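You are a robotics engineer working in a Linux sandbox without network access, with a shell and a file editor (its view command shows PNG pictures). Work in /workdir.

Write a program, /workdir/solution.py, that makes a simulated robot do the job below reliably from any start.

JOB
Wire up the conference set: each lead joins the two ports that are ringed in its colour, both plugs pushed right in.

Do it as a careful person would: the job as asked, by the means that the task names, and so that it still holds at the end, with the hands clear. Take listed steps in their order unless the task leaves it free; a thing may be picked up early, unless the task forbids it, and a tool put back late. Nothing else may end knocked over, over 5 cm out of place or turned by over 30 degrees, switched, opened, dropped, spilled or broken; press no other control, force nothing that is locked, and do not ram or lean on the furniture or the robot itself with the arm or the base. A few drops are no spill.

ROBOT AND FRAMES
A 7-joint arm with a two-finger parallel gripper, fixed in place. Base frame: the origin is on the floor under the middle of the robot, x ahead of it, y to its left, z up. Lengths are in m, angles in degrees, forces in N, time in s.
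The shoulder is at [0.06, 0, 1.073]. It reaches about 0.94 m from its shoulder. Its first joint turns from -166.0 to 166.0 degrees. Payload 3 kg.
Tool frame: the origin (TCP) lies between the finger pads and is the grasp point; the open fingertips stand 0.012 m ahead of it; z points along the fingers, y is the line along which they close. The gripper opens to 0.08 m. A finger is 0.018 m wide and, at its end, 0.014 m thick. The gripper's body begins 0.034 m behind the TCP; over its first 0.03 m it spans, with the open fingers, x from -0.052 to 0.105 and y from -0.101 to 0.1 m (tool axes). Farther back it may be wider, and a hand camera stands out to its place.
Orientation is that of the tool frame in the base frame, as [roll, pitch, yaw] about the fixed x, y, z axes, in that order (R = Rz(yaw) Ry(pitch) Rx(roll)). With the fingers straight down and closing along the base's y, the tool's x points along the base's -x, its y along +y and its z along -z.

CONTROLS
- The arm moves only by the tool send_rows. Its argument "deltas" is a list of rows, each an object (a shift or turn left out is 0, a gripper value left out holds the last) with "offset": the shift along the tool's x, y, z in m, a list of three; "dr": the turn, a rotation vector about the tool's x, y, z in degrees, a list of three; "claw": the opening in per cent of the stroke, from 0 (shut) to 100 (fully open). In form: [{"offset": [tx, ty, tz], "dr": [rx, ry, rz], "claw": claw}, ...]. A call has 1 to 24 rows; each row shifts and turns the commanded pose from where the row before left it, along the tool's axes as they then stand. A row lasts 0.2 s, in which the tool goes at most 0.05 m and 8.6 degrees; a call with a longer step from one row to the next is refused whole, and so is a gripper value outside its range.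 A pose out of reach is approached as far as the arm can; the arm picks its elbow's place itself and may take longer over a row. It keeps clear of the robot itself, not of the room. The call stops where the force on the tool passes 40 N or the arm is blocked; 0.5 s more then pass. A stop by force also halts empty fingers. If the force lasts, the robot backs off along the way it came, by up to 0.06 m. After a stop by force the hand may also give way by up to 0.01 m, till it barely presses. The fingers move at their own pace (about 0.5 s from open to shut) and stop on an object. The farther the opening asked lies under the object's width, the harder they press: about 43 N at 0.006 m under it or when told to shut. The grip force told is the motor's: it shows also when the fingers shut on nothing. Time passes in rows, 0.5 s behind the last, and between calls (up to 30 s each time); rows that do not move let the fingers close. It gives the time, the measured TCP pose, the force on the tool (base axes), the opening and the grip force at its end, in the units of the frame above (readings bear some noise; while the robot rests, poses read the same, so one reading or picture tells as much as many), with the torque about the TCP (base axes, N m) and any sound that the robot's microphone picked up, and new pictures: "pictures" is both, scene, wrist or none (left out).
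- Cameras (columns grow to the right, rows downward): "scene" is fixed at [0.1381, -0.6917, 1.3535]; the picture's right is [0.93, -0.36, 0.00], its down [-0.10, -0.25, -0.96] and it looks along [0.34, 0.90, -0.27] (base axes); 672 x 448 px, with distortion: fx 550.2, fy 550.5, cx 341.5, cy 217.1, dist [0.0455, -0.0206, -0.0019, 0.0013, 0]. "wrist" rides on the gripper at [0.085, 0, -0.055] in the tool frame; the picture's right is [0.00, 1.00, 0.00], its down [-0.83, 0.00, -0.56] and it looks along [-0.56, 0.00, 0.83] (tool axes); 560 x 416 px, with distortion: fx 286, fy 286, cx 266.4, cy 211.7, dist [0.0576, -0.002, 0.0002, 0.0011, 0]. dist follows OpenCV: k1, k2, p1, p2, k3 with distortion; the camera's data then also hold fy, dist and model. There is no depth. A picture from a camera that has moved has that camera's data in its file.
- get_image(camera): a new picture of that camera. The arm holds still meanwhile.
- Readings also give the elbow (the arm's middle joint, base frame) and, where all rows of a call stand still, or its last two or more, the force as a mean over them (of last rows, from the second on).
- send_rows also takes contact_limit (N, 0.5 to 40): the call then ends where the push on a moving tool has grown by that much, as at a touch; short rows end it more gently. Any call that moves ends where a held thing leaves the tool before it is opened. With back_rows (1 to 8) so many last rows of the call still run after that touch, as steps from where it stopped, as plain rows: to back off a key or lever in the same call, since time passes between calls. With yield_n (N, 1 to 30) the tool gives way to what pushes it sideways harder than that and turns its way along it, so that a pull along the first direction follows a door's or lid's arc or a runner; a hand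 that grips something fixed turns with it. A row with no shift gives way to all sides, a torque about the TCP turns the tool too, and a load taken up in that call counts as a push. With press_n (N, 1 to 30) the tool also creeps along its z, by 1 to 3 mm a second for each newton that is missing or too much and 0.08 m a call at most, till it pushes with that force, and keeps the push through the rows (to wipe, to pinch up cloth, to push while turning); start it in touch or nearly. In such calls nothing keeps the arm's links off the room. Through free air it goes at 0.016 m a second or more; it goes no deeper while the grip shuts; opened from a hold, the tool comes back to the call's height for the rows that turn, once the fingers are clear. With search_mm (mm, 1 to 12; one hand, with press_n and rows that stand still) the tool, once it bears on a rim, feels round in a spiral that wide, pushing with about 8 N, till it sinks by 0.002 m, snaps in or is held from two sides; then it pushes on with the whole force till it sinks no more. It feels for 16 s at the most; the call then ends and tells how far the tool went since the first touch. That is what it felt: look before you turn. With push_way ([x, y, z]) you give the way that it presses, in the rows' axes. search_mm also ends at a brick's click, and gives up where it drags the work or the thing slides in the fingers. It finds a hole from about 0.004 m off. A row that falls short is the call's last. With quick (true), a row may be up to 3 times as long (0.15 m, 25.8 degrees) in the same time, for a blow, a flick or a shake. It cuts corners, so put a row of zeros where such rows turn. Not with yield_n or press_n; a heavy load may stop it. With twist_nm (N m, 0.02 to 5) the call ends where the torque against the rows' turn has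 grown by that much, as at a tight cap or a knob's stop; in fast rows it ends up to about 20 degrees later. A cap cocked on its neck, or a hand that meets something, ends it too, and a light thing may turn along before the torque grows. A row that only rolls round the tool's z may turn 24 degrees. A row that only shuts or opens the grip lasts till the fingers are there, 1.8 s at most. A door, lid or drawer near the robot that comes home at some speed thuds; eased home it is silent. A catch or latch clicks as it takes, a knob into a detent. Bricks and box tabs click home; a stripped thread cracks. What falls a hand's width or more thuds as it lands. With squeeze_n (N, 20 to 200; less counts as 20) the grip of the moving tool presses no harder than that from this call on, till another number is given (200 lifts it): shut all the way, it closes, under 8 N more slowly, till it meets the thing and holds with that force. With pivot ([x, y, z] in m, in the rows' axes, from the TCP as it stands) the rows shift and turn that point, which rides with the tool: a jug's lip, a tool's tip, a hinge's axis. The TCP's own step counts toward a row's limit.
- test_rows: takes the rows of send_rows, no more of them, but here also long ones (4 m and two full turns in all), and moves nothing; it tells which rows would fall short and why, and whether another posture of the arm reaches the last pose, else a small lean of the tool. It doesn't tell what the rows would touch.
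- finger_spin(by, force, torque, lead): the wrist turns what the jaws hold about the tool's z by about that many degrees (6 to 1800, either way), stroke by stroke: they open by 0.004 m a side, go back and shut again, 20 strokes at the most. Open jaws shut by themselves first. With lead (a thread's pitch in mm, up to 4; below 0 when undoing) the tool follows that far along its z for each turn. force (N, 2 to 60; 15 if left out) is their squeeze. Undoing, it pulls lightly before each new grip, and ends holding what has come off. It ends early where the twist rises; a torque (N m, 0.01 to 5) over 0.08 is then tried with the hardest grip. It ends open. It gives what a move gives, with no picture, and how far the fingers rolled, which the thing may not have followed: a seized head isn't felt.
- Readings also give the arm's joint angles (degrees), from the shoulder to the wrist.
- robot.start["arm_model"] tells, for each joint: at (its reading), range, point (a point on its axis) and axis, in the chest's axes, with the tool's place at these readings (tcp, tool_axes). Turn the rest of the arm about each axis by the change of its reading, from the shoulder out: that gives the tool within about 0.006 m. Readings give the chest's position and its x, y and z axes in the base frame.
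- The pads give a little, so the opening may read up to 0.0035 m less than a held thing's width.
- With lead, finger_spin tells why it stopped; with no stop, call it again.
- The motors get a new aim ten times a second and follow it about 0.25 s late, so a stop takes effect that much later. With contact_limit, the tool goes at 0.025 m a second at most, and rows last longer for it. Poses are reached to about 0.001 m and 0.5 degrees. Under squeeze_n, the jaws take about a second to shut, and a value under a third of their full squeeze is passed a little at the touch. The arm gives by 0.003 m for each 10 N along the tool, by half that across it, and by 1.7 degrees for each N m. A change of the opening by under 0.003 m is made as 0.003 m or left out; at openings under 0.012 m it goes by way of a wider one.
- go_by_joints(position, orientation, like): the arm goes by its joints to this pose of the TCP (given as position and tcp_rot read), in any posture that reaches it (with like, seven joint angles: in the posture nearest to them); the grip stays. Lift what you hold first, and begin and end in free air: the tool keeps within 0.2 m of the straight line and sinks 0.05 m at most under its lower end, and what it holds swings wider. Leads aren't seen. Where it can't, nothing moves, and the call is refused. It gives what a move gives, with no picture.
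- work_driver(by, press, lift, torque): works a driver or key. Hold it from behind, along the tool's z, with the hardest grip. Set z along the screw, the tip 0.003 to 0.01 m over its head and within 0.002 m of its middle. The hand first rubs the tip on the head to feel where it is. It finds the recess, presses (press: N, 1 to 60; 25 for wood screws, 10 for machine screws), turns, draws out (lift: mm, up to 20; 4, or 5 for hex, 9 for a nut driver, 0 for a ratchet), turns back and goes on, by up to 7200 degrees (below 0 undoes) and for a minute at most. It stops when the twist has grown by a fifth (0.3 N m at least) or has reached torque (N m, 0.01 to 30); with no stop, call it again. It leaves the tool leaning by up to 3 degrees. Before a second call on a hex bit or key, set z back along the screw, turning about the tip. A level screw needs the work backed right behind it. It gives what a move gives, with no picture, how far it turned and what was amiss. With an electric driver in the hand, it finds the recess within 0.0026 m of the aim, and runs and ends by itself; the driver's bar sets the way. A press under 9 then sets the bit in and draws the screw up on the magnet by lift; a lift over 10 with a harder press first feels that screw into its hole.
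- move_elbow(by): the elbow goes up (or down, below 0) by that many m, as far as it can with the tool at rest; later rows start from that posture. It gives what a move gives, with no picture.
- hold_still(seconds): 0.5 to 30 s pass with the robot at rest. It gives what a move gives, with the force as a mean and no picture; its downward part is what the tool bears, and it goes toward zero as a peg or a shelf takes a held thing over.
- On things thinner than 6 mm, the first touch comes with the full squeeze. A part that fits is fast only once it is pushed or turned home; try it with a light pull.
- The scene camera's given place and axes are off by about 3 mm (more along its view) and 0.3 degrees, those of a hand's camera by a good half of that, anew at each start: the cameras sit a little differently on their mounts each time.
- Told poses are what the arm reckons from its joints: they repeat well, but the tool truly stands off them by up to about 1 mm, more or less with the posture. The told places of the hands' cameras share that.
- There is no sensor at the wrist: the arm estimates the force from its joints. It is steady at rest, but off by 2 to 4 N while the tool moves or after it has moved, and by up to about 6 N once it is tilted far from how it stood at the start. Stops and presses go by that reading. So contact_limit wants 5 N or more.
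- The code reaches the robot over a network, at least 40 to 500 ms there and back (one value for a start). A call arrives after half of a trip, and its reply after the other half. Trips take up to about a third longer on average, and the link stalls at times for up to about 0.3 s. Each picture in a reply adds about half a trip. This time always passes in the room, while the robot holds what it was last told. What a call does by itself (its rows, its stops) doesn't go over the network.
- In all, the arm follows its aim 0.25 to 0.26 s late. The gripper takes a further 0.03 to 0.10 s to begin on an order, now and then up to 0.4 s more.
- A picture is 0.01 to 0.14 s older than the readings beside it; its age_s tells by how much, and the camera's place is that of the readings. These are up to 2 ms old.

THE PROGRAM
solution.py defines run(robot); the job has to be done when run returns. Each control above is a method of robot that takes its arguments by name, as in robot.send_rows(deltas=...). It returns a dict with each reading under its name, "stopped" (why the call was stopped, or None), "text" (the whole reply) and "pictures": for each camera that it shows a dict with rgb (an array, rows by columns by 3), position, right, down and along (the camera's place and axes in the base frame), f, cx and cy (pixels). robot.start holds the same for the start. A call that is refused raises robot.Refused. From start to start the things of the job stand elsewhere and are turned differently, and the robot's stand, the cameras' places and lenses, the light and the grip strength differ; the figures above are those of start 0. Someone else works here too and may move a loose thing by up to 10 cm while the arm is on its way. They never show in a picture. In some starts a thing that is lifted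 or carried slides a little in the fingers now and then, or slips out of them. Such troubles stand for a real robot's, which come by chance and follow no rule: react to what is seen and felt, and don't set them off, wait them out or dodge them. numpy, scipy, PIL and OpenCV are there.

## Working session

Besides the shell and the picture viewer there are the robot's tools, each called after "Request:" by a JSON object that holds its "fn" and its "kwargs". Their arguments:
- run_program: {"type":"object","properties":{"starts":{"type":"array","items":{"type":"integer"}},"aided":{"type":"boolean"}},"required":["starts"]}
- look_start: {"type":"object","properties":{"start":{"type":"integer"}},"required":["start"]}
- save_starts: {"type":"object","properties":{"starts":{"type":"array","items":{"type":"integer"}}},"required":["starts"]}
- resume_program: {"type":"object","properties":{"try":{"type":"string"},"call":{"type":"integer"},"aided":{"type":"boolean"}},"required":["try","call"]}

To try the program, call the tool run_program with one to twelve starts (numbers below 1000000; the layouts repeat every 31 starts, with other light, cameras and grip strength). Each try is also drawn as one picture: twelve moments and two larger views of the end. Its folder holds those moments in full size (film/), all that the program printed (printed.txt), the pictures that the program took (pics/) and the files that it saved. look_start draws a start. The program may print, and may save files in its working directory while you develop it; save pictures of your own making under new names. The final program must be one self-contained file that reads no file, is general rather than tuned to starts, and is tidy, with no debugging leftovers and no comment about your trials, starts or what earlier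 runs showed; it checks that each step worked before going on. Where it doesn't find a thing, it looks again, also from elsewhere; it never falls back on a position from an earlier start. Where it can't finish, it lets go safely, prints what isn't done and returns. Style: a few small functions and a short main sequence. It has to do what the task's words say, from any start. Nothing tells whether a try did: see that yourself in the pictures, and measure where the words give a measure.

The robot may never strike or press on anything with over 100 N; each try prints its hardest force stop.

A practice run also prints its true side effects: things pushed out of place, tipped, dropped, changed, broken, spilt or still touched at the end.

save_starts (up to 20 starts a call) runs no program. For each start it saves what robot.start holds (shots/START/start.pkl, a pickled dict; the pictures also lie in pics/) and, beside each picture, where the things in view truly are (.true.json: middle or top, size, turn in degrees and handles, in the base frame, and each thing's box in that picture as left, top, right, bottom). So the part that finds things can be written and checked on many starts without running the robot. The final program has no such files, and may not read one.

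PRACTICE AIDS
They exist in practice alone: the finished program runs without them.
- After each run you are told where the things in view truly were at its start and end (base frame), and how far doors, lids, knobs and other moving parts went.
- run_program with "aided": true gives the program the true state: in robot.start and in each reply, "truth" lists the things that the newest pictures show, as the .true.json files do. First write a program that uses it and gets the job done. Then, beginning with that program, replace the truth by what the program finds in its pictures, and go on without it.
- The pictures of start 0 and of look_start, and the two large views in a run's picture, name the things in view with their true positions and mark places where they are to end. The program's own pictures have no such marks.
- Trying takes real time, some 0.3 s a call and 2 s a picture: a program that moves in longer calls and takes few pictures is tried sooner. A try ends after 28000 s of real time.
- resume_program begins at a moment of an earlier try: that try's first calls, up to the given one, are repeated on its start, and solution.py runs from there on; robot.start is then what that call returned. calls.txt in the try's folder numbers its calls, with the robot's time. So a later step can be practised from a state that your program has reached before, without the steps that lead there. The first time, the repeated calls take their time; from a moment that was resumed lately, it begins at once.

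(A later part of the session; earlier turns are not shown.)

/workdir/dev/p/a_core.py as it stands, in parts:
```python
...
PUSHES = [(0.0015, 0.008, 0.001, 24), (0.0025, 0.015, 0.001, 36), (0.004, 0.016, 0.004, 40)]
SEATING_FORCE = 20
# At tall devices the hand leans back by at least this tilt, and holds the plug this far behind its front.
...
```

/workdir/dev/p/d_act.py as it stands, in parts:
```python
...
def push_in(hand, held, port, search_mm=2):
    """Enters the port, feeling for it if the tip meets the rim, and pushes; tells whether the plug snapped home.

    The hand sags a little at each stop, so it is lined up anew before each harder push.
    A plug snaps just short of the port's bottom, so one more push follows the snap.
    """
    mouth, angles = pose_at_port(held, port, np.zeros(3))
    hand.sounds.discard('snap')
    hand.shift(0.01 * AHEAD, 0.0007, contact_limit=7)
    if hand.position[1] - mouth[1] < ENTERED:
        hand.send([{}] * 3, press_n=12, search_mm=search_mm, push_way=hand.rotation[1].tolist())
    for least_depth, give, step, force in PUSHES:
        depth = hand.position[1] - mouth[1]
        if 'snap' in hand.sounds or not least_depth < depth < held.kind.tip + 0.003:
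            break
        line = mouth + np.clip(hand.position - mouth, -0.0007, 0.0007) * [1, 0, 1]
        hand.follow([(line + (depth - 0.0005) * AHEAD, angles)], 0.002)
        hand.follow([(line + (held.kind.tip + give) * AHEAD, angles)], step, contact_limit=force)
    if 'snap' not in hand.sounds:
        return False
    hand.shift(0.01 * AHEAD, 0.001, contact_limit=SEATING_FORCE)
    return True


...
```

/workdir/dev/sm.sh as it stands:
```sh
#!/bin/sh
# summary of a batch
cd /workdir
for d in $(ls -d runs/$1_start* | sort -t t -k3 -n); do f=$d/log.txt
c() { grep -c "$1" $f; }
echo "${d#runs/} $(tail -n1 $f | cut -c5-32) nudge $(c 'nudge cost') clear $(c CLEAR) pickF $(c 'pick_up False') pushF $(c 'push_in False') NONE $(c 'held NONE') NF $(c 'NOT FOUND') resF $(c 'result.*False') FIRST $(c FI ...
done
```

Request:
{"fn": "run_program", "kwargs": {"starts": [548621,483270,214419,235364,200916,79233,88413,864961,209496,714450,575145,921588]}}

```text
start 548621: the program ran to its end; ended at 919 s after 449 calls; force stops 3, the hardest at 43 N; side effects: none; picture: runs/031_start548621/film.png
truly, at the start (base frame, m): green lead middle [0.331, 0.419, 0.928]; green plug middle [0.183, 0.588, 0.932], turned 41.0 degrees; green plug middle [0.479, 0.25, 0.932], turned -139.0 degrees; blue lead middle [0.693, 0.0, 0.929]; blue plug middle [0.561, 0.153, 0.932], turned 41.0 degrees; blue plug middle [0.824, -0.154, 0.932], turned -139.0 degrees; red lead middle [0.386, 0.459, 0.929]; red plug middle [0.278, 0.615, 0.932], turned 35.0 degrees; red plug middle [0.495, 0.303, 0.932], turned -145.0 degrees; yellow lead middle [0.718, 0.084, 0.928]; yellow plug middle [0.557, 0.253, 0.932], turned 44.0 degrees; yellow plug middle [0.881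, -0.085, 0.932], turned -136.0 degrees; purple lead middle [0.611, 0.262, 0.928]; purple plug middle [0.435, 0.457, 0.932], turned 42.0 degrees; purple plug middle [0.787, 0.066, 0.932], turned -138.0 degrees
truly, at the end (base frame, m): green lead middle [0.4, 0.385, 0.949]; green plug middle [0.401, 0.542, 0.974], turned -48.0 degrees; green plug middle [0.556, 0.366, 0.974], turned -49.0 degrees; blue lead middle [0.611, 0.155, 0.953]; blue plug middle [0.618, 0.293, 0.974], turned -48.0 degrees; blue plug middle [0.75, 0.143, 0.974], turned -49.0 degrees; red lead middle [0.462, 0.333, 0.952]; red plug middle [0.484, 0.448, 0.974], turned -48.0 degrees; red plug middle [0.588, 0.33, 0.974], turned -49.0 degrees; yellow lead middle [0.664, 0.09, 0.946]; yellow plug middle [0.651, 0.258, 0.974], turned -49.0 degrees; yellow plug middle [0.831, 0.054, 0.973], turned -49.0 degrees; purple lead middle [0.716, 0.025, 0.944]; purple plug middle [0.682, 0.221, 0.974], turned -49.0 degrees; purple plug middle [0.909, -0.037, 0.973], turned -50.0 degrees; white cupboard right key middle [0.541, 0.099, 0.856], turned to 0.0 degrees (shut 0.0, open 90.0)
truly, parts that move: white cupboard right key turns from 0 (shut) to 90 (open) degrees: 0 at the start, 0 to 0 on the way, 0 at the end

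start 483270: the program ran to its end; ended at 827 s after 423 calls; force stops 0; side effects: none; picture: runs/031_start483270/film.png
truly, at the start (base frame, m): green lead middle [0.351, 0.387, 0.928]; green plug middle [0.211, 0.563, 0.932], turned 39.0 degrees; green plug middle [0.491, 0.211, 0.932], turned -141.0 degrees; blue lead middle [0.739, -0.036, 0.929]; blue plug middle [0.602, 0.112, 0.932], turned 43.0 degrees; blue plug middle [0.877, -0.185, 0.932], turned -137.0 degrees; red lead middle [0.384, 0.413, 0.929]; red plug middle [0.269, 0.565, 0.932], turned 37.0 degrees; red plug middle [0.499, 0.262, 0.932], turned -143.0 degrees; yellow lead middle [0.75, 0.075, 0.928]; yellow plug middle [0.575, 0.231, 0.932], turned 49.0 degrees; yellow plug middle [0.923, -0.083, 0.932], turned -132.0 degrees; purple lead middle [0.561, 0.272, 0.929]; purple plug middle [0.377, 0.46, 0.932], turned 43.0 degrees; purple plug middle [0.739, 0.078, 0.933], turned -140.0 degrees
truly, at the end (base frame, m): green lead middle [0.435, 0.35, 0.949]; green plug middle [0.437, 0.506, 0.974], turned -48.0 degrees; green plug middle [0.592, 0.331, 0.974], turned -49.0 degrees; blue lead middle [0.647, 0.119, 0.953]; blue plug middle [0.654, 0.257, 0.974], turned -49.0 degrees; blue plug middle [0.786, 0.107, 0.974], turned -49.0 degrees; red lead middle [0.497, 0.298, 0.952]; red plug middle [0.52, 0.413, 0.974], turned -49.0 degrees; red plug middle [0.623, 0.295, 0.974], turned -49.0 degrees; yellow lead middle [0.702, 0.052, 0.946]; yellow plug middle [0.687, 0.223, 0.974], turned -49.0 degrees; yellow plug middle [0.867, 0.019, 0.974], turned -49.0 degrees; purple lead middle [0.752, -0.01, 0.945]; purple plug middle [0.717, 0.185, 0.974], turned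 -48.0 degrees; purple plug middle [0.945, -0.072, 0.974], turned -49.0 degrees; white cupboard right key middle [0.577, 0.064, 0.856], turned to 0.0 degrees (shut 0.0, open 90.0)
truly, parts that move: white cupboard right key turns from 0 (shut) to 90 (open) degrees: 0 at the start, 0 to 0 on the way, 0 at the end

start 214419: the program ran to its end; ended at 817 s after 426 calls; force stops 0; side effects: none; picture: runs/031_start214419/film.png
truly, at the start (base frame, m): green lead middle [0.281, 0.514, 0.928]; green plug middle [0.126, 0.677, 0.932], turned 44.0 degrees; green plug middle [0.437, 0.352, 0.932], turned -136.0 degrees; blue lead middle [0.657, 0.117, 0.929]; blue plug middle [0.522, 0.268, 0.932], turned 42.0 degrees; blue plug middle [0.791, -0.035, 0.932], turned -138.0 degrees; red lead middle [0.307, 0.587, 0.929]; red plug middle [0.177, 0.725, 0.932], turned 44.0 degrees; red plug middle [0.438, 0.449, 0.932], turned -137.0 degrees; yellow lead middle [0.67, 0.178, 0.928]; yellow plug middle [0.521, 0.358, 0.932], turned 40.0 degrees; yellow plug middle [0.82, -0.003, 0.932], turned -140.0 degrees; purple lead middle [0.481, 0.477, 0.928]; purple plug middle [0.308, 0.675, 0.932], turned 41.0 degrees; purple plug middle [0.654, 0.279, 0.932], turned -139.0 degrees; white cupboard right key middle [0.506, 0.205, 0.856], turned to 0.0 degrees (shut 0.0, open 90.0)
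truly, at the end (base frame, m): green lead middle [0.365, 0.491, 0.949]; green plug middle [0.366, 0.648, 0.974], turned -49.0 degrees; green plug middle [0.521, 0.472, 0.974], turned -49.0 degrees; blue lead middle [0.576, 0.261, 0.952]; blue plug middle [0.583, 0.399, 0.974], turned -49.0 degrees; blue plug middle [0.715, 0.249, 0.974], turned -49.0 degrees; red lead middle [0.429, 0.435, 0.951]; red plug middle [0.449, 0.554, 0.974], turned -48.0 degrees; red plug middle [0.553, 0.436, 0.974], turned -49.0 degrees; yellow lead middle [0.629, 0.195, 0.947]; yellow plug middle [0.616, 0.364, 0.974], turned -48.0 degrees; yellow plug middle [0.796, 0.16, 0.974], turned -49.0 degrees; purple lead middle [0.68, 0.132, 0.944]; purple plug middle [0.646, 0.327, 0.973], turned -48.0 degrees; purple plug middle [0.874, 0.069, 0.974], turned -49.0 degrees; white cupboard right key middle [0.506, 0.205, 0.856], turned to 0.0 degrees (shut 0.0, open 90.0)
truly, parts that move: white cupboard right key turns from 0 (shut) to 90 (open) degrees: 0 at the start, 0 to 0 on the way, 0 at the end; white cupboard left key turns from 0 (shut) to 90 (open) degrees: 0 at the start, 0 to 0 on the way, 0 at the end

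start 235364: the program ran to its end; ended at 843 s after 427 calls; force stops 1, the hardest at 40 N; side effects: none; picture: runs/031_start235364/film.png
truly, at the start (base frame, m): green lead middle [0.382, 0.34, 0.928]; green plug middle [0.236, 0.511, 0.932], turned 40.0 degrees; green plug middle [0.528, 0.168, 0.932], turned -140.0 degrees; blue lead middle [0.808, 0.047, 0.929]; blue plug middle [0.678, 0.202, 0.932], turned 40.0 degrees; blue plug middle [0.939, -0.107, 0.932], turned -140.0 degrees; red lead middle [0.416, 0.502, 0.929]; red plug middle [0.293, 0.647, 0.932], turned 40.0 degrees; red plug middle [0.539, 0.357, 0.932], turned -140.0 degrees; yellow lead middle [0.765, 0.03, 0.928]; yellow plug middle [0.608, 0.203, 0.932], turned 42.0 degrees; yellow plug middle [0.923, -0.144, 0.932], turned -138.0 degrees; purple lead middle [0.58, 0.276, 0.929]; purple plug middle [0.394, 0.462, 0.932], turned 47.0 degrees; purple plug middle [0.78, 0.108, 0.933], turned -124.0 degrees
truly, at the end (base frame, m): green lead middle [0.436, 0.349, 0.949]; green plug middle [0.437, 0.506, 0.974], turned -48.0 degrees; green plug middle [0.592, 0.331, 0.974], turned -49.0 degrees; blue lead middle [0.662, 0.111, 0.952]; blue plug middle [0.653, 0.258, 0.974], turned -48.0 degrees; blue plug middle [0.786, 0.107, 0.974], turned -49.0 degrees; red lead middle [0.499, 0.294, 0.951]; red plug middle [0.52, 0.413, 0.974], turned -48.0 degrees; red plug middle [0.623, 0.295, 0.974], turned -49.0 degrees; yellow lead middle [0.703, 0.056, 0.948]; yellow plug middle [0.687, 0.223, 0.974], turned -49.0 degrees; yellow plug middle [0.867, 0.019, 0.974], turned -49.0 degrees; purple lead middle [0.75, -0.007, 0.943]; purple plug middle [0.717, 0.185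, 0.973], turned -48.0 degrees; purple plug middle [0.944, -0.072, 0.974], turned -50.0 degrees; white cupboard right key middle [0.577, 0.064, 0.856], turned to 0.0 degrees (shut 0.0, open 90.0)
truly, parts that move: white cupboard right key turns from 0 (shut) to 90 (open) degrees: 0 at the start, 0 to 0 on the way, 0 at the end

start 200916: the program ran to its end; ended at 877 s after 455 calls; force stops 1, the hardest at 40 N; side effects: none; picture: runs/031_start200916/film.png
truly, at the start (base frame, m): green lead middle [0.432, 0.384, 0.929]; green plug middle [0.317, 0.576, 0.932], turned 33.0 degrees; green plug middle [0.552, 0.195, 0.932], turned -139.0 degrees; blue lead middle [0.721, -0.024, 0.929]; blue plug middle [0.581, 0.123, 0.932], turned 44.0 degrees; blue plug middle [0.861, -0.17, 0.932], turned -136.0 degrees; red lead middle [0.388, 0.437, 0.93]; red plug middle [0.254, 0.571, 0.932], turned 42.0 degrees; red plug middle [0.529, 0.308, 0.932], turned -134.0 degrees; yellow lead middle [0.691, 0.141, 0.928]; yellow plug middle [0.56, 0.335, 0.932], turned 34.0 degrees; yellow plug middle [0.822, -0.054, 0.932], turned -146.0 degrees; purple lead middle [0.556, 0.233, 0.929]; purple plug middle [0.369, 0.412, 0.932], turned 35.0 degrees; purple plug middle [0.755, 0.063, 0.933], turned -130.0 degrees
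truly, at the end (base frame, m): green lead middle [0.492, 0.377, 0.944]; green plug middle [0.437, 0.506, 0.974], turned -48.0 degrees; green plug middle [0.592, 0.331, 0.974], turned -48.0 degrees; blue lead middle [0.646, 0.119, 0.954]; blue plug middle [0.786, 0.107, 0.974], turned -49.0 degrees; red lead middle [0.51, 0.339, 0.952]; red plug middle [0.519, 0.412, 0.975], turned -48.0 degrees; red plug middle [0.623, 0.295, 0.974], turned -49.0 degrees; yellow lead middle [0.697, 0.06, 0.947]; yellow plug middle [0.687, 0.222, 0.974], turned -49.0 degrees; yellow plug middle [0.867, 0.019, 0.974], turned -49.0 degrees; purple lead middle [0.743, 0.014, 0.951]; purple plug middle [0.717, 0.185, 0.974], turned -48.0 degrees; purple plug middle [0.944, -0.072, 0.974], turned -51.0 degrees; white cupboard right key middle [0.577, 0.064, 0.856], turned to 0.0 degrees (shut 0.0, open 90.0)
truly, parts that move: white cupboard right key turns from 0 (shut) to 90 (open) degrees: 0 at the start, 0 to 0 on the way, 0 at the end

start 79233: the program ran to its end; ended at 862 s after 421 calls; force stops 1, the hardest at 40 N; side effects: none; picture: runs/031_start79233/film.png
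truly, at the start (base frame, m): green lead middle [0.297, 0.521, 0.928]; green plug middle [0.15, 0.691, 0.932], turned 41.0 degrees; green plug middle [0.445, 0.351, 0.932], turned -139.0 degrees; blue lead middle [0.663, 0.098, 0.929]; blue plug middle [0.518, 0.239, 0.932], turned 46.0 degrees; blue plug middle [0.808, -0.044, 0.932], turned -134.0 degrees; red lead middle [0.337, 0.594, 0.929]; red plug middle [0.254, 0.764, 0.932], turned 30.0 degrees; red plug middle [0.377, 0.412, 0.937], turned -179.0 degrees; yellow lead middle [0.665, 0.169, 0.928]; yellow plug middle [0.505, 0.34, 0.932], turned 43.0 degrees; yellow plug middle [0.825, -0.003, 0.932], turned -137.0 degrees; purple lead middle [0.563, 0.312, 0.929]; purple plug middle [0.359, 0.475, 0.935], turned 56.0 degrees; purple plug middle [0.751, 0.128, 0.932], turned -136.0 degrees; white cupboard right key middle [0.506, 0.205, 0.856], turned to 0.0 degrees (shut 0.0, open 90.0)
truly, at the end (base frame, m): green lead middle [0.365, 0.491, 0.948]; green plug middle [0.366, 0.648, 0.974], turned -49.0 degrees; green plug middle [0.521, 0.472, 0.974], turned -49.0 degrees; blue lead middle [0.576, 0.26, 0.953]; blue plug middle [0.583, 0.399, 0.974], turned -48.0 degrees; blue plug middle [0.715, 0.249, 0.974], turned -49.0 degrees; red lead middle [0.43, 0.434, 0.95]; red plug middle [0.449, 0.554, 0.974], turned -49.0 degrees; red plug middle [0.553, 0.436, 0.974], turned -49.0 degrees; yellow lead middle [0.629, 0.195, 0.947]; yellow plug middle [0.616, 0.364, 0.974], turned -49.0 degrees; yellow plug middle [0.796, 0.16, 0.974], turned -49.0 degrees; purple lead middle [0.677, 0.135, 0.944]; purple plug middle [0.646, 0.327, 0.973], turned -48.0 degrees; purple plug middle [0.874, 0.069,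 0.973], turned -49.0 degrees; white cupboard right key middle [0.506, 0.205, 0.856], turned to 0.0 degrees (shut 0.0, open 90.0)
truly, parts that move: white cupboard right key turns from 0 (shut) to 90 (open) degrees: 0 at the start, 0 to 0 on the way, 0 at the end

start 88413: the program ran to its end; ended at 919 s after 503 calls; force stops 2, the hardest at 41 N; side effects: none; picture: runs/031_start88413/film.png
truly, at the start (base frame, m): green lead middle [0.38, 0.438, 0.928]; green plug middle [0.272, 0.636, 0.932], turned 29.0 degrees; green plug middle [0.488, 0.24, 0.932], turned -151.0 degrees; blue lead middle [0.736, -0.039, 0.929]; blue plug middle [0.606, 0.117, 0.932], turned 40.0 degrees; blue plug middle [0.865, -0.195, 0.932], turned -140.0 degrees; red lead middle [0.426, 0.473, 0.929]; red plug middle [0.337, 0.641, 0.932], turned 28.0 degrees; red plug middle [0.515, 0.305, 0.932], turned -152.0 degrees; yellow lead middle [0.76, 0.041, 0.93]; yellow plug middle [0.594, 0.204, 0.932], turned 43.0 degrees; yellow plug middle [0.916, -0.132, 0.932], turned -136.0 degrees; purple lead middle [0.656, 0.193, 0.929]; purple plug middle [0.481, 0.388, 0.932], turned 39.0 degrees; purple plug middle [0.819, -0.011, 0.935], turned -141.0 degrees
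truly, at the end (base frame, m): green lead middle [0.435, 0.35, 0.948]; green plug middle [0.437, 0.506, 0.974], turned -48.0 degrees; green plug middle [0.592, 0.331, 0.974], turned -49.0 degrees; blue lead middle [0.647, 0.119, 0.951]; blue plug middle [0.653, 0.257, 0.974], turned -49.0 degrees; blue plug middle [0.786, 0.107, 0.974], turned -49.0 degrees; red lead middle [0.496, 0.299, 0.951]; red plug middle [0.519, 0.413, 0.974], turned -49.0 degrees; red plug middle [0.623, 0.295, 0.974], turned -49.0 degrees; yellow lead middle [0.701, 0.051, 0.948]; yellow plug middle [0.687, 0.223, 0.974], turned -48.0 degrees; yellow plug middle [0.867, 0.019, 0.975], turned -48.0 degrees; purple lead middle [0.753, -0.011, 0.944]; purple plug middle [0.717, 0.185, 0.973], turned -48.0 degrees; purple plug middle [0.945, -0.072, 0.974], turned -50.0 degrees; white cupboard right key middle [0.577, 0.064, 0.856], turned to 0.0 degrees (shut 0.0, open 90.0)
truly, parts that move: white cupboard right key turns from 0 (shut) to 90 (open) degrees: 0 at the start, 0 to 0 on the way, 0 at the end

start 864961: the program ran to its end; ended at 1014 s after 528 calls; force stops 1, the hardest at 43 N; side effects: none; picture: runs/031_start864961/film.png
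truly, at the start (base frame, m): green lead middle [0.364, 0.392, 0.928]; green plug middle [0.177, 0.517, 0.932], turned 56.0 degrees; green plug middle [0.55, 0.265, 0.932], turned -124.0 degrees; blue lead middle [0.736, -0.102, 0.929]; blue plug middle [0.599, 0.047, 0.932], turned 43.0 degrees; blue plug middle [0.873, -0.252, 0.932], turned -137.0 degrees; red lead middle [0.413, 0.399, 0.93]; red plug middle [0.286, 0.516, 0.932], turned 77.0 degrees; red plug middle [0.491, 0.234, 0.932], turned -145.0 degrees; yellow lead middle [0.781, -0.042, 0.928]; yellow plug middle [0.617, 0.125, 0.932], turned 45.0 degrees; yellow plug middle [0.946, -0.209, 0.932], turned -135.0 degrees; purple lead middle [0.642, 0.12, 0.928]; purple plug middle [0.458, 0.307, 0.932], turned 44.0 degrees; purple plug middle [0.826, -0.068, 0.932], turned -136.0 degrees; small pot plant middle [0.207, 0.676, 1.035], turned 45.0 degrees
truly, at the end (base frame, m): green lead middle [0.435, 0.279, 0.949]; green plug middle [0.437, 0.436, 0.974], turned -49.0 degrees; green plug middle [0.592, 0.26, 0.974], turned -49.0 degrees; blue lead middle [0.647, 0.048, 0.952]; blue plug middle [0.654, 0.186, 0.974], turned -49.0 degrees; blue plug middle [0.786, 0.036, 0.974], turned -49.0 degrees; red lead middle [0.498, 0.224, 0.949]; red plug middle [0.52, 0.342, 0.974], turned -49.0 degrees; red plug middle [0.624, 0.224, 0.974], turned -48.0 degrees; yellow lead middle [0.701, -0.017, 0.946]; yellow plug middle [0.687, 0.152, 0.974], turned -48.0 degrees; yellow plug middle [0.867, -0.052, 0.974], turned -49.0 degrees; purple lead middle [0.756, -0.084, 0.944]; purple plug middle [0.717, 0.115, 0.974], turned -48.0 degrees; purple plug middle [0.944, -0.143, 0.973], turned -50.0 degrees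; white cupboard right key middle [0.577, -0.007, 0.856], turned to 0.0 degrees (shut 0.0, open 90.0)
truly, parts that move: white cupboard right key turns from 0 (shut) to 90 (open) degrees: 0 at the start, 0 to 0 on the way, 0 at the end

start 209496: the program ran to its end; ended at 883 s after 482 calls; force stops 1, the hardest at 40 N; side effects: none; picture: runs/031_start209496/film.png
truly, at the start (base frame, m): green lead middle [0.3, 0.445, 0.928]; green plug middle [0.195, 0.643, 0.932], turned 28.0 degrees; green plug middle [0.406, 0.246, 0.932], turned -152.0 degrees; blue lead middle [0.611, 0.006, 0.929]; blue plug middle [0.477, 0.158, 0.932], turned 41.0 degrees; blue plug middle [0.745, -0.146, 0.932], turned -139.0 degrees; red lead middle [0.249, 0.464, 0.93]; red plug middle [0.107, 0.591, 0.932], turned 48.0 degrees; red plug middle [0.391, 0.338, 0.933], turned -133.0 degrees; yellow lead middle [0.656, 0.066, 0.928]; yellow plug middle [0.499, 0.24, 0.932], turned 42.0 degrees; yellow plug middle [0.814, -0.107, 0.932], turned -138.0 degrees; purple lead middle [0.517, 0.262, 0.929]; purple plug middle [0.362, 0.474, 0.932], turned 38.0 degrees; purple plug middle [0.67, 0.048, 0.933], turned -144.0 degrees
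truly, at the end (base frame, m): green lead middle [0.329, 0.385, 0.948]; green plug middle [0.331, 0.542, 0.974], turned -49.0 degrees; green plug middle [0.486, 0.366, 0.974], turned -49.0 degrees; blue lead middle [0.541, 0.154, 0.953]; blue plug middle [0.547, 0.293, 0.974], turned -49.0 degrees; blue plug middle [0.68, 0.143, 0.974], turned -49.0 degrees; red lead middle [0.391, 0.333, 0.952]; red plug middle [0.413, 0.448, 0.974], turned -49.0 degrees; red plug middle [0.517, 0.33, 0.974], turned -49.0 degrees; yellow lead middle [0.595, 0.088, 0.946]; yellow plug middle [0.58, 0.258, 0.974], turned -49.0 degrees; yellow plug middle [0.761, 0.054, 0.974], turned -49.0 degrees; purple lead middle [0.645, 0.025, 0.945]; purple plug middle [0.611, 0.221, 0.974], turned -48.0 degrees; purple plug middle [0.839, -0.037, 0.974], turned -49.0 degrees; white cupboard right key middle [0.471, 0.099, 0.856], turned to 0.0 degrees (shut 0.0, open 90.0)
truly, parts that move: white cupboard right key turns from 0 (shut) to 90 (open) degrees: 0 at the start, 0 to 0 on the way, 0 at the end

start 714450: the program ran to its end; ended at 887 s after 459 calls; force stops 1, the hardest at 41 N; side effects: none; picture: runs/031_start714450/film.png
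truly, at the start (base frame, m): green lead middle [0.333, 0.487, 0.928]; green plug middle [0.189, 0.659, 0.932], turned 40.0 degrees; green plug middle [0.478, 0.314, 0.932], turned -140.0 degrees; blue lead middle [0.688, 0.064, 0.929]; blue plug middle [0.554, 0.216, 0.932], turned 42.0 degrees; blue plug middle [0.823, -0.087, 0.932], turned -138.0 degrees; red lead middle [0.347, 0.601, 0.929]; red plug middle [0.254, 0.767, 0.932], turned 29.0 degrees; red plug middle [0.44, 0.436, 0.932], turned -151.0 degrees; yellow lead middle [0.629, 0.223, 0.929]; yellow plug middle [0.548, 0.431, 0.933], turned 8.0 degrees; yellow plug middle [0.791, 0.061, 0.932], turned -128.0 degrees; purple lead middle [0.572, 0.369, 0.928]; purple plug middle [0.401, 0.567, 0.932], turned 41.0 degrees; purple plug middle [0.741, 0.17, 0.932], turned -141.0 degrees
truly, at the end (base frame, m): green lead middle [0.4, 0.456, 0.949]; green plug middle [0.402, 0.612, 0.974], turned -49.0 degrees; green plug middle [0.556, 0.437, 0.974], turned -49.0 degrees; blue lead middle [0.611, 0.226, 0.952]; blue plug middle [0.618, 0.363, 0.974], turned -49.0 degrees; blue plug middle [0.75, 0.213, 0.974], turned -49.0 degrees; red lead middle [0.461, 0.405, 0.952]; red plug middle [0.484, 0.519, 0.974], turned -49.0 degrees; red plug middle [0.588, 0.401, 0.974], turned -49.0 degrees; yellow lead middle [0.665, 0.161, 0.947]; yellow plug middle [0.651, 0.328, 0.974], turned -48.0 degrees; yellow plug middle [0.832, 0.125, 0.974], turned -49.0 degrees; purple lead middle [0.718, 0.095, 0.944]; purple plug middle [0.682, 0.291, 0.974], turned -48.0 degrees; purple plug middle [0.909, 0.034, 0.973], turned -49.0 degrees; white cupboard right key middle [0.541, 0.17, 0.856], turned to 0.0 degrees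 (shut 0.0, open 90.0)
truly, parts that move: white cupboard right key turns from 0 (shut) to 90 (open) degrees: 0 at the start, 0 to 0 on the way, 0 at the end; brown soil slides from 0 (shut) to 2 (open) mm: -0 at the start, -0 to -0 on the way, -0 at the end

start 575145: the program ran to its end; ended at 1142 s after 503 calls; force stops 1, the hardest at 42 N; side effects: none; picture: runs/031_start575145/film.png
truly, at the start (base frame, m): green lead middle [0.296, 0.312, 0.928]; green plug middle [0.145, 0.48, 0.932], turned 42.0 degrees; green plug middle [0.446, 0.145, 0.932], turned -138.0 degrees; blue lead middle [0.654, -0.116, 0.929]; blue plug middle [0.522, 0.037, 0.932], turned 41.0 degrees; blue plug middle [0.786, -0.27, 0.932], turned -139.0 degrees; red lead middle [0.326, 0.402, 0.929]; red plug middle [0.218, 0.559, 0.932], turned 35.0 degrees; red plug middle [0.434, 0.246, 0.932], turned -145.0 degrees; yellow lead middle [0.685, -0.018, 0.929]; yellow plug middle [0.533, 0.148, 0.932], turned 22.0 degrees; yellow plug middle [0.856, -0.173, 0.932], turned -141.0 degrees; purple lead middle [0.586, 0.116, 0.928]; purple plug middle [0.43, 0.328, 0.932], turned 37.0 degrees; purple plug middle [0.743, -0.094, 0.932], turned -143.0 degrees
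truly, at the end (base frame, m): green lead middle [0.365, 0.279, 0.949]; green plug middle [0.366, 0.436, 0.974], turned -48.0 degrees; green plug middle [0.521, 0.26, 0.974], turned -49.0 degrees; blue lead middle [0.576, 0.049, 0.952]; blue plug middle [0.583, 0.187, 0.974], turned -48.0 degrees; blue plug middle [0.715, 0.037, 0.974], turned -49.0 degrees; red lead middle [0.426, 0.227, 0.952]; red plug middle [0.449, 0.342, 0.974], turned -49.0 degrees; red plug middle [0.553, 0.224, 0.974], turned -49.0 degrees; yellow lead middle [0.629, -0.018, 0.948]; yellow plug middle [0.616, 0.152, 0.974], turned -49.0 degrees; yellow plug middle [0.796, -0.052, 0.974], turned -49.0 degrees; purple lead middle [0.681, -0.081, 0.945]; purple plug middle [0.646, 0.115, 0.974], turned -49.0 degrees; purple plug middle [0.874, -0.143, 0.974], turned -49.0 degrees; white cupboard right key middle [0.506, -0.007, 0.856], turned to 0.0 degrees (shut 0.0, open 90.0)
truly, parts that move: white cupboard right key turns from 0 (shut) to 90 (open) degrees: 0 at the start, 0 to 0 on the way, 0 at the end

start 921588: the program ran to its end; ended at 975 s after 465 calls; force stops 0; side effects: none; picture: runs/031_start921588/film.png
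truly, at the start (base frame, m): green lead middle [0.251, 0.479, 0.928]; green plug middle [0.108, 0.653, 0.932], turned 39.0 degrees; green plug middle [0.393, 0.304, 0.932], turned -141.0 degrees; blue lead middle [0.603, 0.092, 0.929]; blue plug middle [0.46, 0.236, 0.932], turned 45.0 degrees; blue plug middle [0.745, -0.051, 0.932], turned -135.0 degrees; red lead middle [0.317, 0.58, 0.929]; red plug middle [0.236, 0.751, 0.932], turned 25.0 degrees; red plug middle [0.399, 0.408, 0.932], turned -155.0 degrees; yellow lead middle [0.615, 0.146, 0.928]; yellow plug middle [0.457, 0.319, 0.932], turned 42.0 degrees; yellow plug middle [0.773, -0.028, 0.932], turned -138.0 degrees; purple lead middle [0.529, 0.344, 0.928]; purple plug middle [0.356, 0.541, 0.932], turned 41.0 degrees; purple plug middle [0.702, 0.146, 0.932], turned -139.0 degrees; white cupboard right key middle [0.471, 0.17, 0.856], turned to 0.0 degrees (shut 0.0, open 90.0)
truly, at the end (base frame, m): green lead middle [0.329, 0.456, 0.949]; green plug middle [0.331, 0.613, 0.974], turned -49.0 degrees; green plug middle [0.486, 0.437, 0.974], turned -49.0 degrees; blue lead middle [0.54, 0.225, 0.952]; blue plug middle [0.547, 0.363, 0.973], turned -49.0 degrees; blue plug middle [0.679, 0.213, 0.974], turned -49.0 degrees; red lead middle [0.391, 0.403, 0.951]; red plug middle [0.413, 0.518, 0.974], turned -49.0 degrees; red plug middle [0.517, 0.401, 0.974], turned -48.0 degrees; yellow lead middle [0.594, 0.16, 0.947]; yellow plug middle [0.581, 0.329, 0.974], turned -49.0 degrees; yellow plug middle [0.761, 0.125, 0.974], turned -49.0 degrees; purple lead middle [0.645, 0.097, 0.944]; purple plug middle [0.611, 0.292, 0.974], turned -49.0 degrees; purple plug middle [0.838, 0.034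, 0.973], turned -49.0 degrees; white cupboard right key middle [0.471, 0.17, 0.856], turned to 0.0 degrees (shut 0.0, open 90.0)
truly, parts that move: white cupboard right key turns from 0 (shut) to 90 (open) degrees: 0 at the start, 0 to 0 on the way, 0 at the end
```

```bash
cd /workdir; sh dev/sm.sh 031 | cut -c1-220; python - <<'E'
import glob,re,numpy as np,collections
G=collections.defaultdict(list)
for f in glob.glob('runs/031_*/log.txt'):
    L=[l for l in open(f) if l.startswith('  seated')][-10:]
    for l in L:
        m=re.match(r'  seated the (\w+) port of (the hub|its device) \((\S+) (\S+) (\S+)\)',l)
        if m: G[m[1],m[2]].append((float(m[4]),f.split('/')[1]))
for k,v in sorted(G.items()):
    a=np.array([x for x,_ in v]);print(k,len(a),np.percentile(a,[0,50,100]).round(1),sorted(v)[:1])
E
grep -h "passed\|over 40\|40 N" runs/031_*/log.txt | cut -c1-190 | head -20; grep -h "limit': 20}" runs/031_*/log.txt | grep -c stopped;  grep -h "limit': 20}" runs/031_*/log.txt | grep -v "changed by as much" | cut -c1-200
```

```text
031_start79233 calls 421 real 1223 clock 86 nudge 3 clear 0 pickF 0 pushF 1 NONE 0 NF 0 resF 0 FIRST 0 carry 0 pop 0 CH 0 short 0 srch 8 blk 0 ref 0 left 0 10/10  0
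031_start88413 calls 503 real 1248 clock 91 nudge 6 clear 1 pickF 0 pushF 0 NONE 0 NF 0 resF 1 FIRST 1 carry 0 pop 0 CH 0 short 0 srch 8 blk 0 ref 0 left 0 10/10  0
031_start200916 calls 455 real 1359 clock 87 nudge 6 clear 1 pickF 0 pushF 0 NONE 2 NF 0 resF 0 FIRST 1 carry 0 pop 0 CH 0 short 0 srch 8 blk 0 ref 0 left 0 10/10  0
031_start209496 calls 472 real 1157 clock 88 nudge 5 clear 1 pickF 0 pushF 0 NONE 0 NF 0 resF 0 FIRST 0 carry 0 pop 0 CH 0 short 0 srch 7 blk 0 ref 10 left 0 10/10  0
031_start214419 calls 426 real 1187 clock 81 nudge 4 clear 1 pickF 0 pushF 0 NONE 0 NF 0 resF 0 FIRST 0 carry 0 pop 0 CH 0 short 0 srch 9 blk 0 ref 0 left 0 10/10  0
031_start235364 calls 427 real 1255 clock 84 nudge 3 clear 2 pickF 0 pushF 0 NONE 0 NF 0 resF 0 FIRST 0 carry 0 pop 0 CH 0 short 0 srch 8 blk 0 ref 0 left 0 10/10  0
031_start483270 calls 423 real 1156 clock 82 nudge 3 clear 1 pickF 0 pushF 0 NONE 0 NF 0 resF 0 FIRST 0 carry 0 pop 0 CH 0 short 0 srch 6 blk 0 ref 0 left 0 10/10  0
031_start548621 calls 449 real 1247 clock 91 nudge 4 clear 1 pickF 0 pushF 0 NONE 1 NF 0 resF 0 FIRST 0 carry 0 pop 0 CH 0 short 0 srch 7 blk 0 ref 0 left 0 10/10  0
031_start575145 calls 492 real 1376 clock 11 nudge 6 clear 1 pickF 1 pushF 0 NONE 0 NF 0 resF 0 FIRST 0 carry 0 pop 0 CH 0 short 0 srch 7 blk 0 ref 11 left 0 10/10  0
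031_start714450 calls 459 real 1238 clock 88 nudge 7 clear 1 pickF 0 pushF 0 NONE 0 NF 0 resF 0 FIRST 0 carry 0 pop 0 CH 0 short 0 srch 6 blk 0 ref 0 left 0 10/10  0
031_start864961 calls 518 real 1253 clock 10 nudge 8 clear 2 pickF 0 pushF 0 NONE 0 NF 0 resF 0 FIRST 0 carry 0 pop 0 CH 0 short 0 srch 6 blk 0 ref 10 left 0 10/10  0
031_start921588 calls 465 real 1281 clock 97 nudge 5 clear 0 pickF 0 pushF 0 NONE 0 NF 0 resF 0 FIRST 0 carry 0 pop 0 CH 0 short 0 srch 8 blk 0 ref 0 left 0 10/10  0
('blue', 'its device') 12 [-0.8 -0.5  0. ] [(-0.8, '031_start575145')]
('blue', 'the hub') 12 [-1.  -0.3  1. ] [(-1.0, '031_start921588')]
('green', 'its device') 12 [-1.6 -0.5  1.1] [(-1.6, '031_start88413')]
('green', 'the hub') 12 [-1.3 -1.   0.5] [(-1.3, '031_start214419')]
('purple', 'its device') 12 [-1.9 -1.  -0.3] [(-1.9, '031_start921588')]
('purple', 'the hub') 12 [-1.7 -0.8  0. ] [(-1.7, '031_start214419')]
('red', 'its device') 12 [-1.8 -1.   1. ] [(-1.8, '031_start921588')]
('red', 'the hub') 12 [-1.4 -0.9  0.8] [(-1.4, '031_start79233')]
('yellow', 'its device') 12 [-0.7  0.2  1.1] [(-0.7, '031_start200916')]
('yellow', 'the hub') 12 [-0.9 -0.4  0.7] [(-0.9, '031_start864961')]
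     #89 {'press_n': 6} (-306.7 -161.2 24.5) F [0.7 -1.7 -0.5] op 0.0  stopped in row 2: the force on the tool passed its limit at 40 N (the readings are from after the stop); the c 
     #380 {'contact_limit': 20} (397.9 -19.3 56.1) F [-2.4 -5.2 -0.3] op 17.9  stopped in row 4: the force on the tool passed its limit at 40 N (the readings are from after the stop); the c 
     #346 {'contact_limit': 36} (369.8 -20.5 56.5) F [-2.5 -5.7 -1.3] op 18.0 snap stopped in row 17: the force on the tool passed its limit at 40 N (the readings are from after the stop); t
     #119 {'contact_limit': 20} (82.0 -17.8 58.0) F [-0.1 -3.8 1.1] op 18.0  stopped in row 6: the force on the tool passed its limit at 43 N (the readings are from after the stop); the c 
     #256 {'contact_limit': 20} (-14.0 -17.5 58.6) F [2.2 -1.7 4.2] op 11.9  stopped in row 8: the force on the tool passed its limit at 41 N (the readings are from after the stop); the c 
     #370 {'contact_limit': 36} (354.2 -14.1 61.0) F [-2.2 -3.5 4.0] op 17.7 snap stopped in row 21: the force on the tool passed its limit at 40 N (the readings are from after the stop); th
     #427 {'contact_limit': 36} (-344.1 -23.1 57.3) F [2.0 -4.4 2.4] op 12.0 snap stopped in row 14: the force on the tool passed its limit at 42 N (the readings are from after the stop); th
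     #370 {'contact_limit': 20} (199.1 -12.9 58.6) F [-3.3 -6.5 1.0] op 18.0  stopped in row 6: the force on the tool passed its limit at 41 N (the readings are from after the stop); the c 
     #241 {'contact_limit': 36} (-226.6 -19.7 55.6) F [-1.5 -4.1 0.0] op 12.0 snap stopped in row 17: the force on the tool passed its limit at 40 N (the readings are from after the stop); t
     #371 {'contact_limit': 20} (265.7 -26.8 57.2) F [-1.8 -3.9 3.1] op 18.1  stopped in row 6: the force on the tool passed its limit at 43 N (the readings are from after the stop); the c 
     #164 {'contact_limit': 20} (357.5 -25.1 58.8) F [-1.2 -5.2 0.2] op 12.1  stopped in row 7: the force on the tool passed its limit at 41 N (the readings are from after the stop); the c 
     #371 {'contact_limit': 20} (121.5 -27.3 59.2) F [-1.9 -3.1 1.9] op 17.9  stopped in row 6: the force on the tool passed its limit at 41 N (the readings are from after the stop); the c 
120
     #380 {'contact_limit': 20} (397.9 -19.3 56.1) F [-2.4 -5.2 -0.3] op 17.9  stopped in row 4: the force on the tool passed its limit at 40 N (the readings are from after the stop); the c 
     #119 {'contact_limit': 20} (82.0 -17.8 58.0) F [-0.1 -3.8 1.1] op 18.0  stopped in row 6: the force on the tool passed its limit at 43 N (the readings are from after the stop); the c 
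     #256 {'contact_limit': 20} (-14.0 -17.5 58.6) F [2.2 -1.7 4.2] op 11.9  stopped in row 8: the force on the tool passed its limit at 41 N (the readings are from after the stop); the c 
     #370 {'contact_limit': 20} (199.1 -12.9 58.6) F [-3.3 -6.5 1.0] op 18.0  stopped in row 6: the force on the tool passed its limit at 41 N (the readings are from after the stop); the c 
     #371 {'contact_limit': 20} (265.7 -26.8 57.2) F [-1.8 -3.9 3.1] op 18.1  stopped in row 6: the force on the tool passed its limit at 43 N (the readings are from after the stop); the c 
     #164 {'contact_limit': 20} (357.5 -25.1 58.8) F [-1.2 -5.2 0.2] op 12.1  stopped in row 7: the force on the tool passed its limit at 41 N (the readings are from after the stop); the c 
     #371 {'contact_limit': 20} (121.5 -27.3 59.2) F [-1.9 -3.1 1.9] op 17.9  stopped in row 6: the force on the tool passed its limit at 41 N (the readings are from after the stop); the c 
```

View /workdir/runs/031_start200916/film.png

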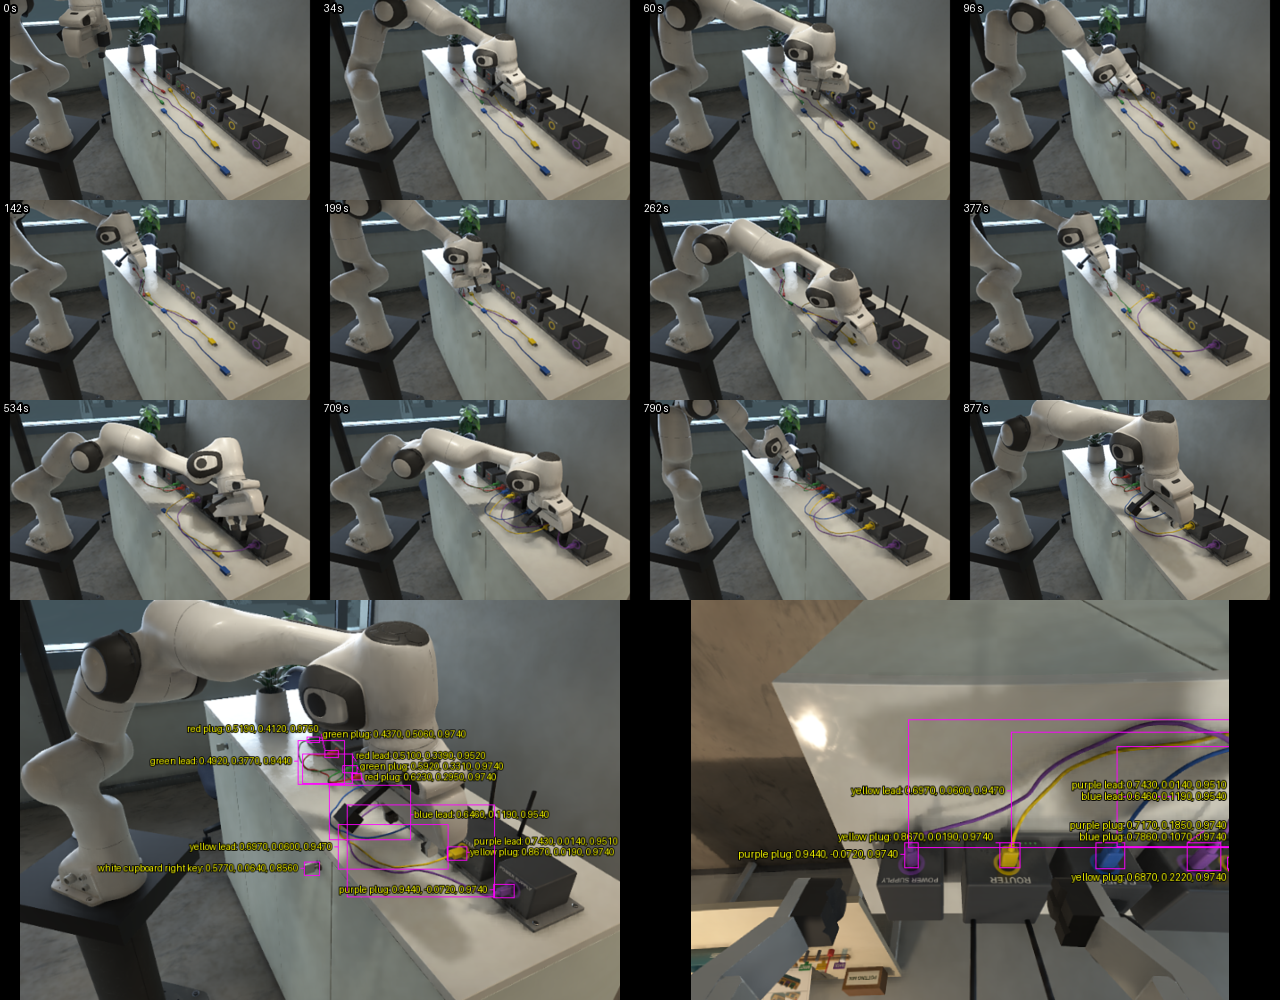

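```bash
cd /workdir; sed -i 's/^SEATING_FORCE = 20$/SEATING_FORCE = 18/' dev/p/a_core.py; sed -i 's/hand.shift(0.01 \* AHEAD, 0.001, contact_limit=SEATING_FORCE)/hand.shift(0.009 * AHEAD, 0.0005, contact_limit=SEATING_FORCE)/' dev/p/d_act.py; grep -n SEATING_FORCE dev/p/[ad]*.py
cd dev/p; cat a_core.py b_ports.py c_leads.py d_act.py > /workdir/solution.py; cd /workdir; python -m py_compile solution.py && cp solution.py dev/final_b.py; awk 'length>120' solution.py | wc -l; grep -c "_log\|truth" solution.py
```

```text
dev/p/a_core.py:42:SEATING_FORCE = 18
dev/p/d_act.py:326:    hand.shift(0.009 * AHEAD, 0.0005, contact_limit=SEATING_FORCE)
0
0
```

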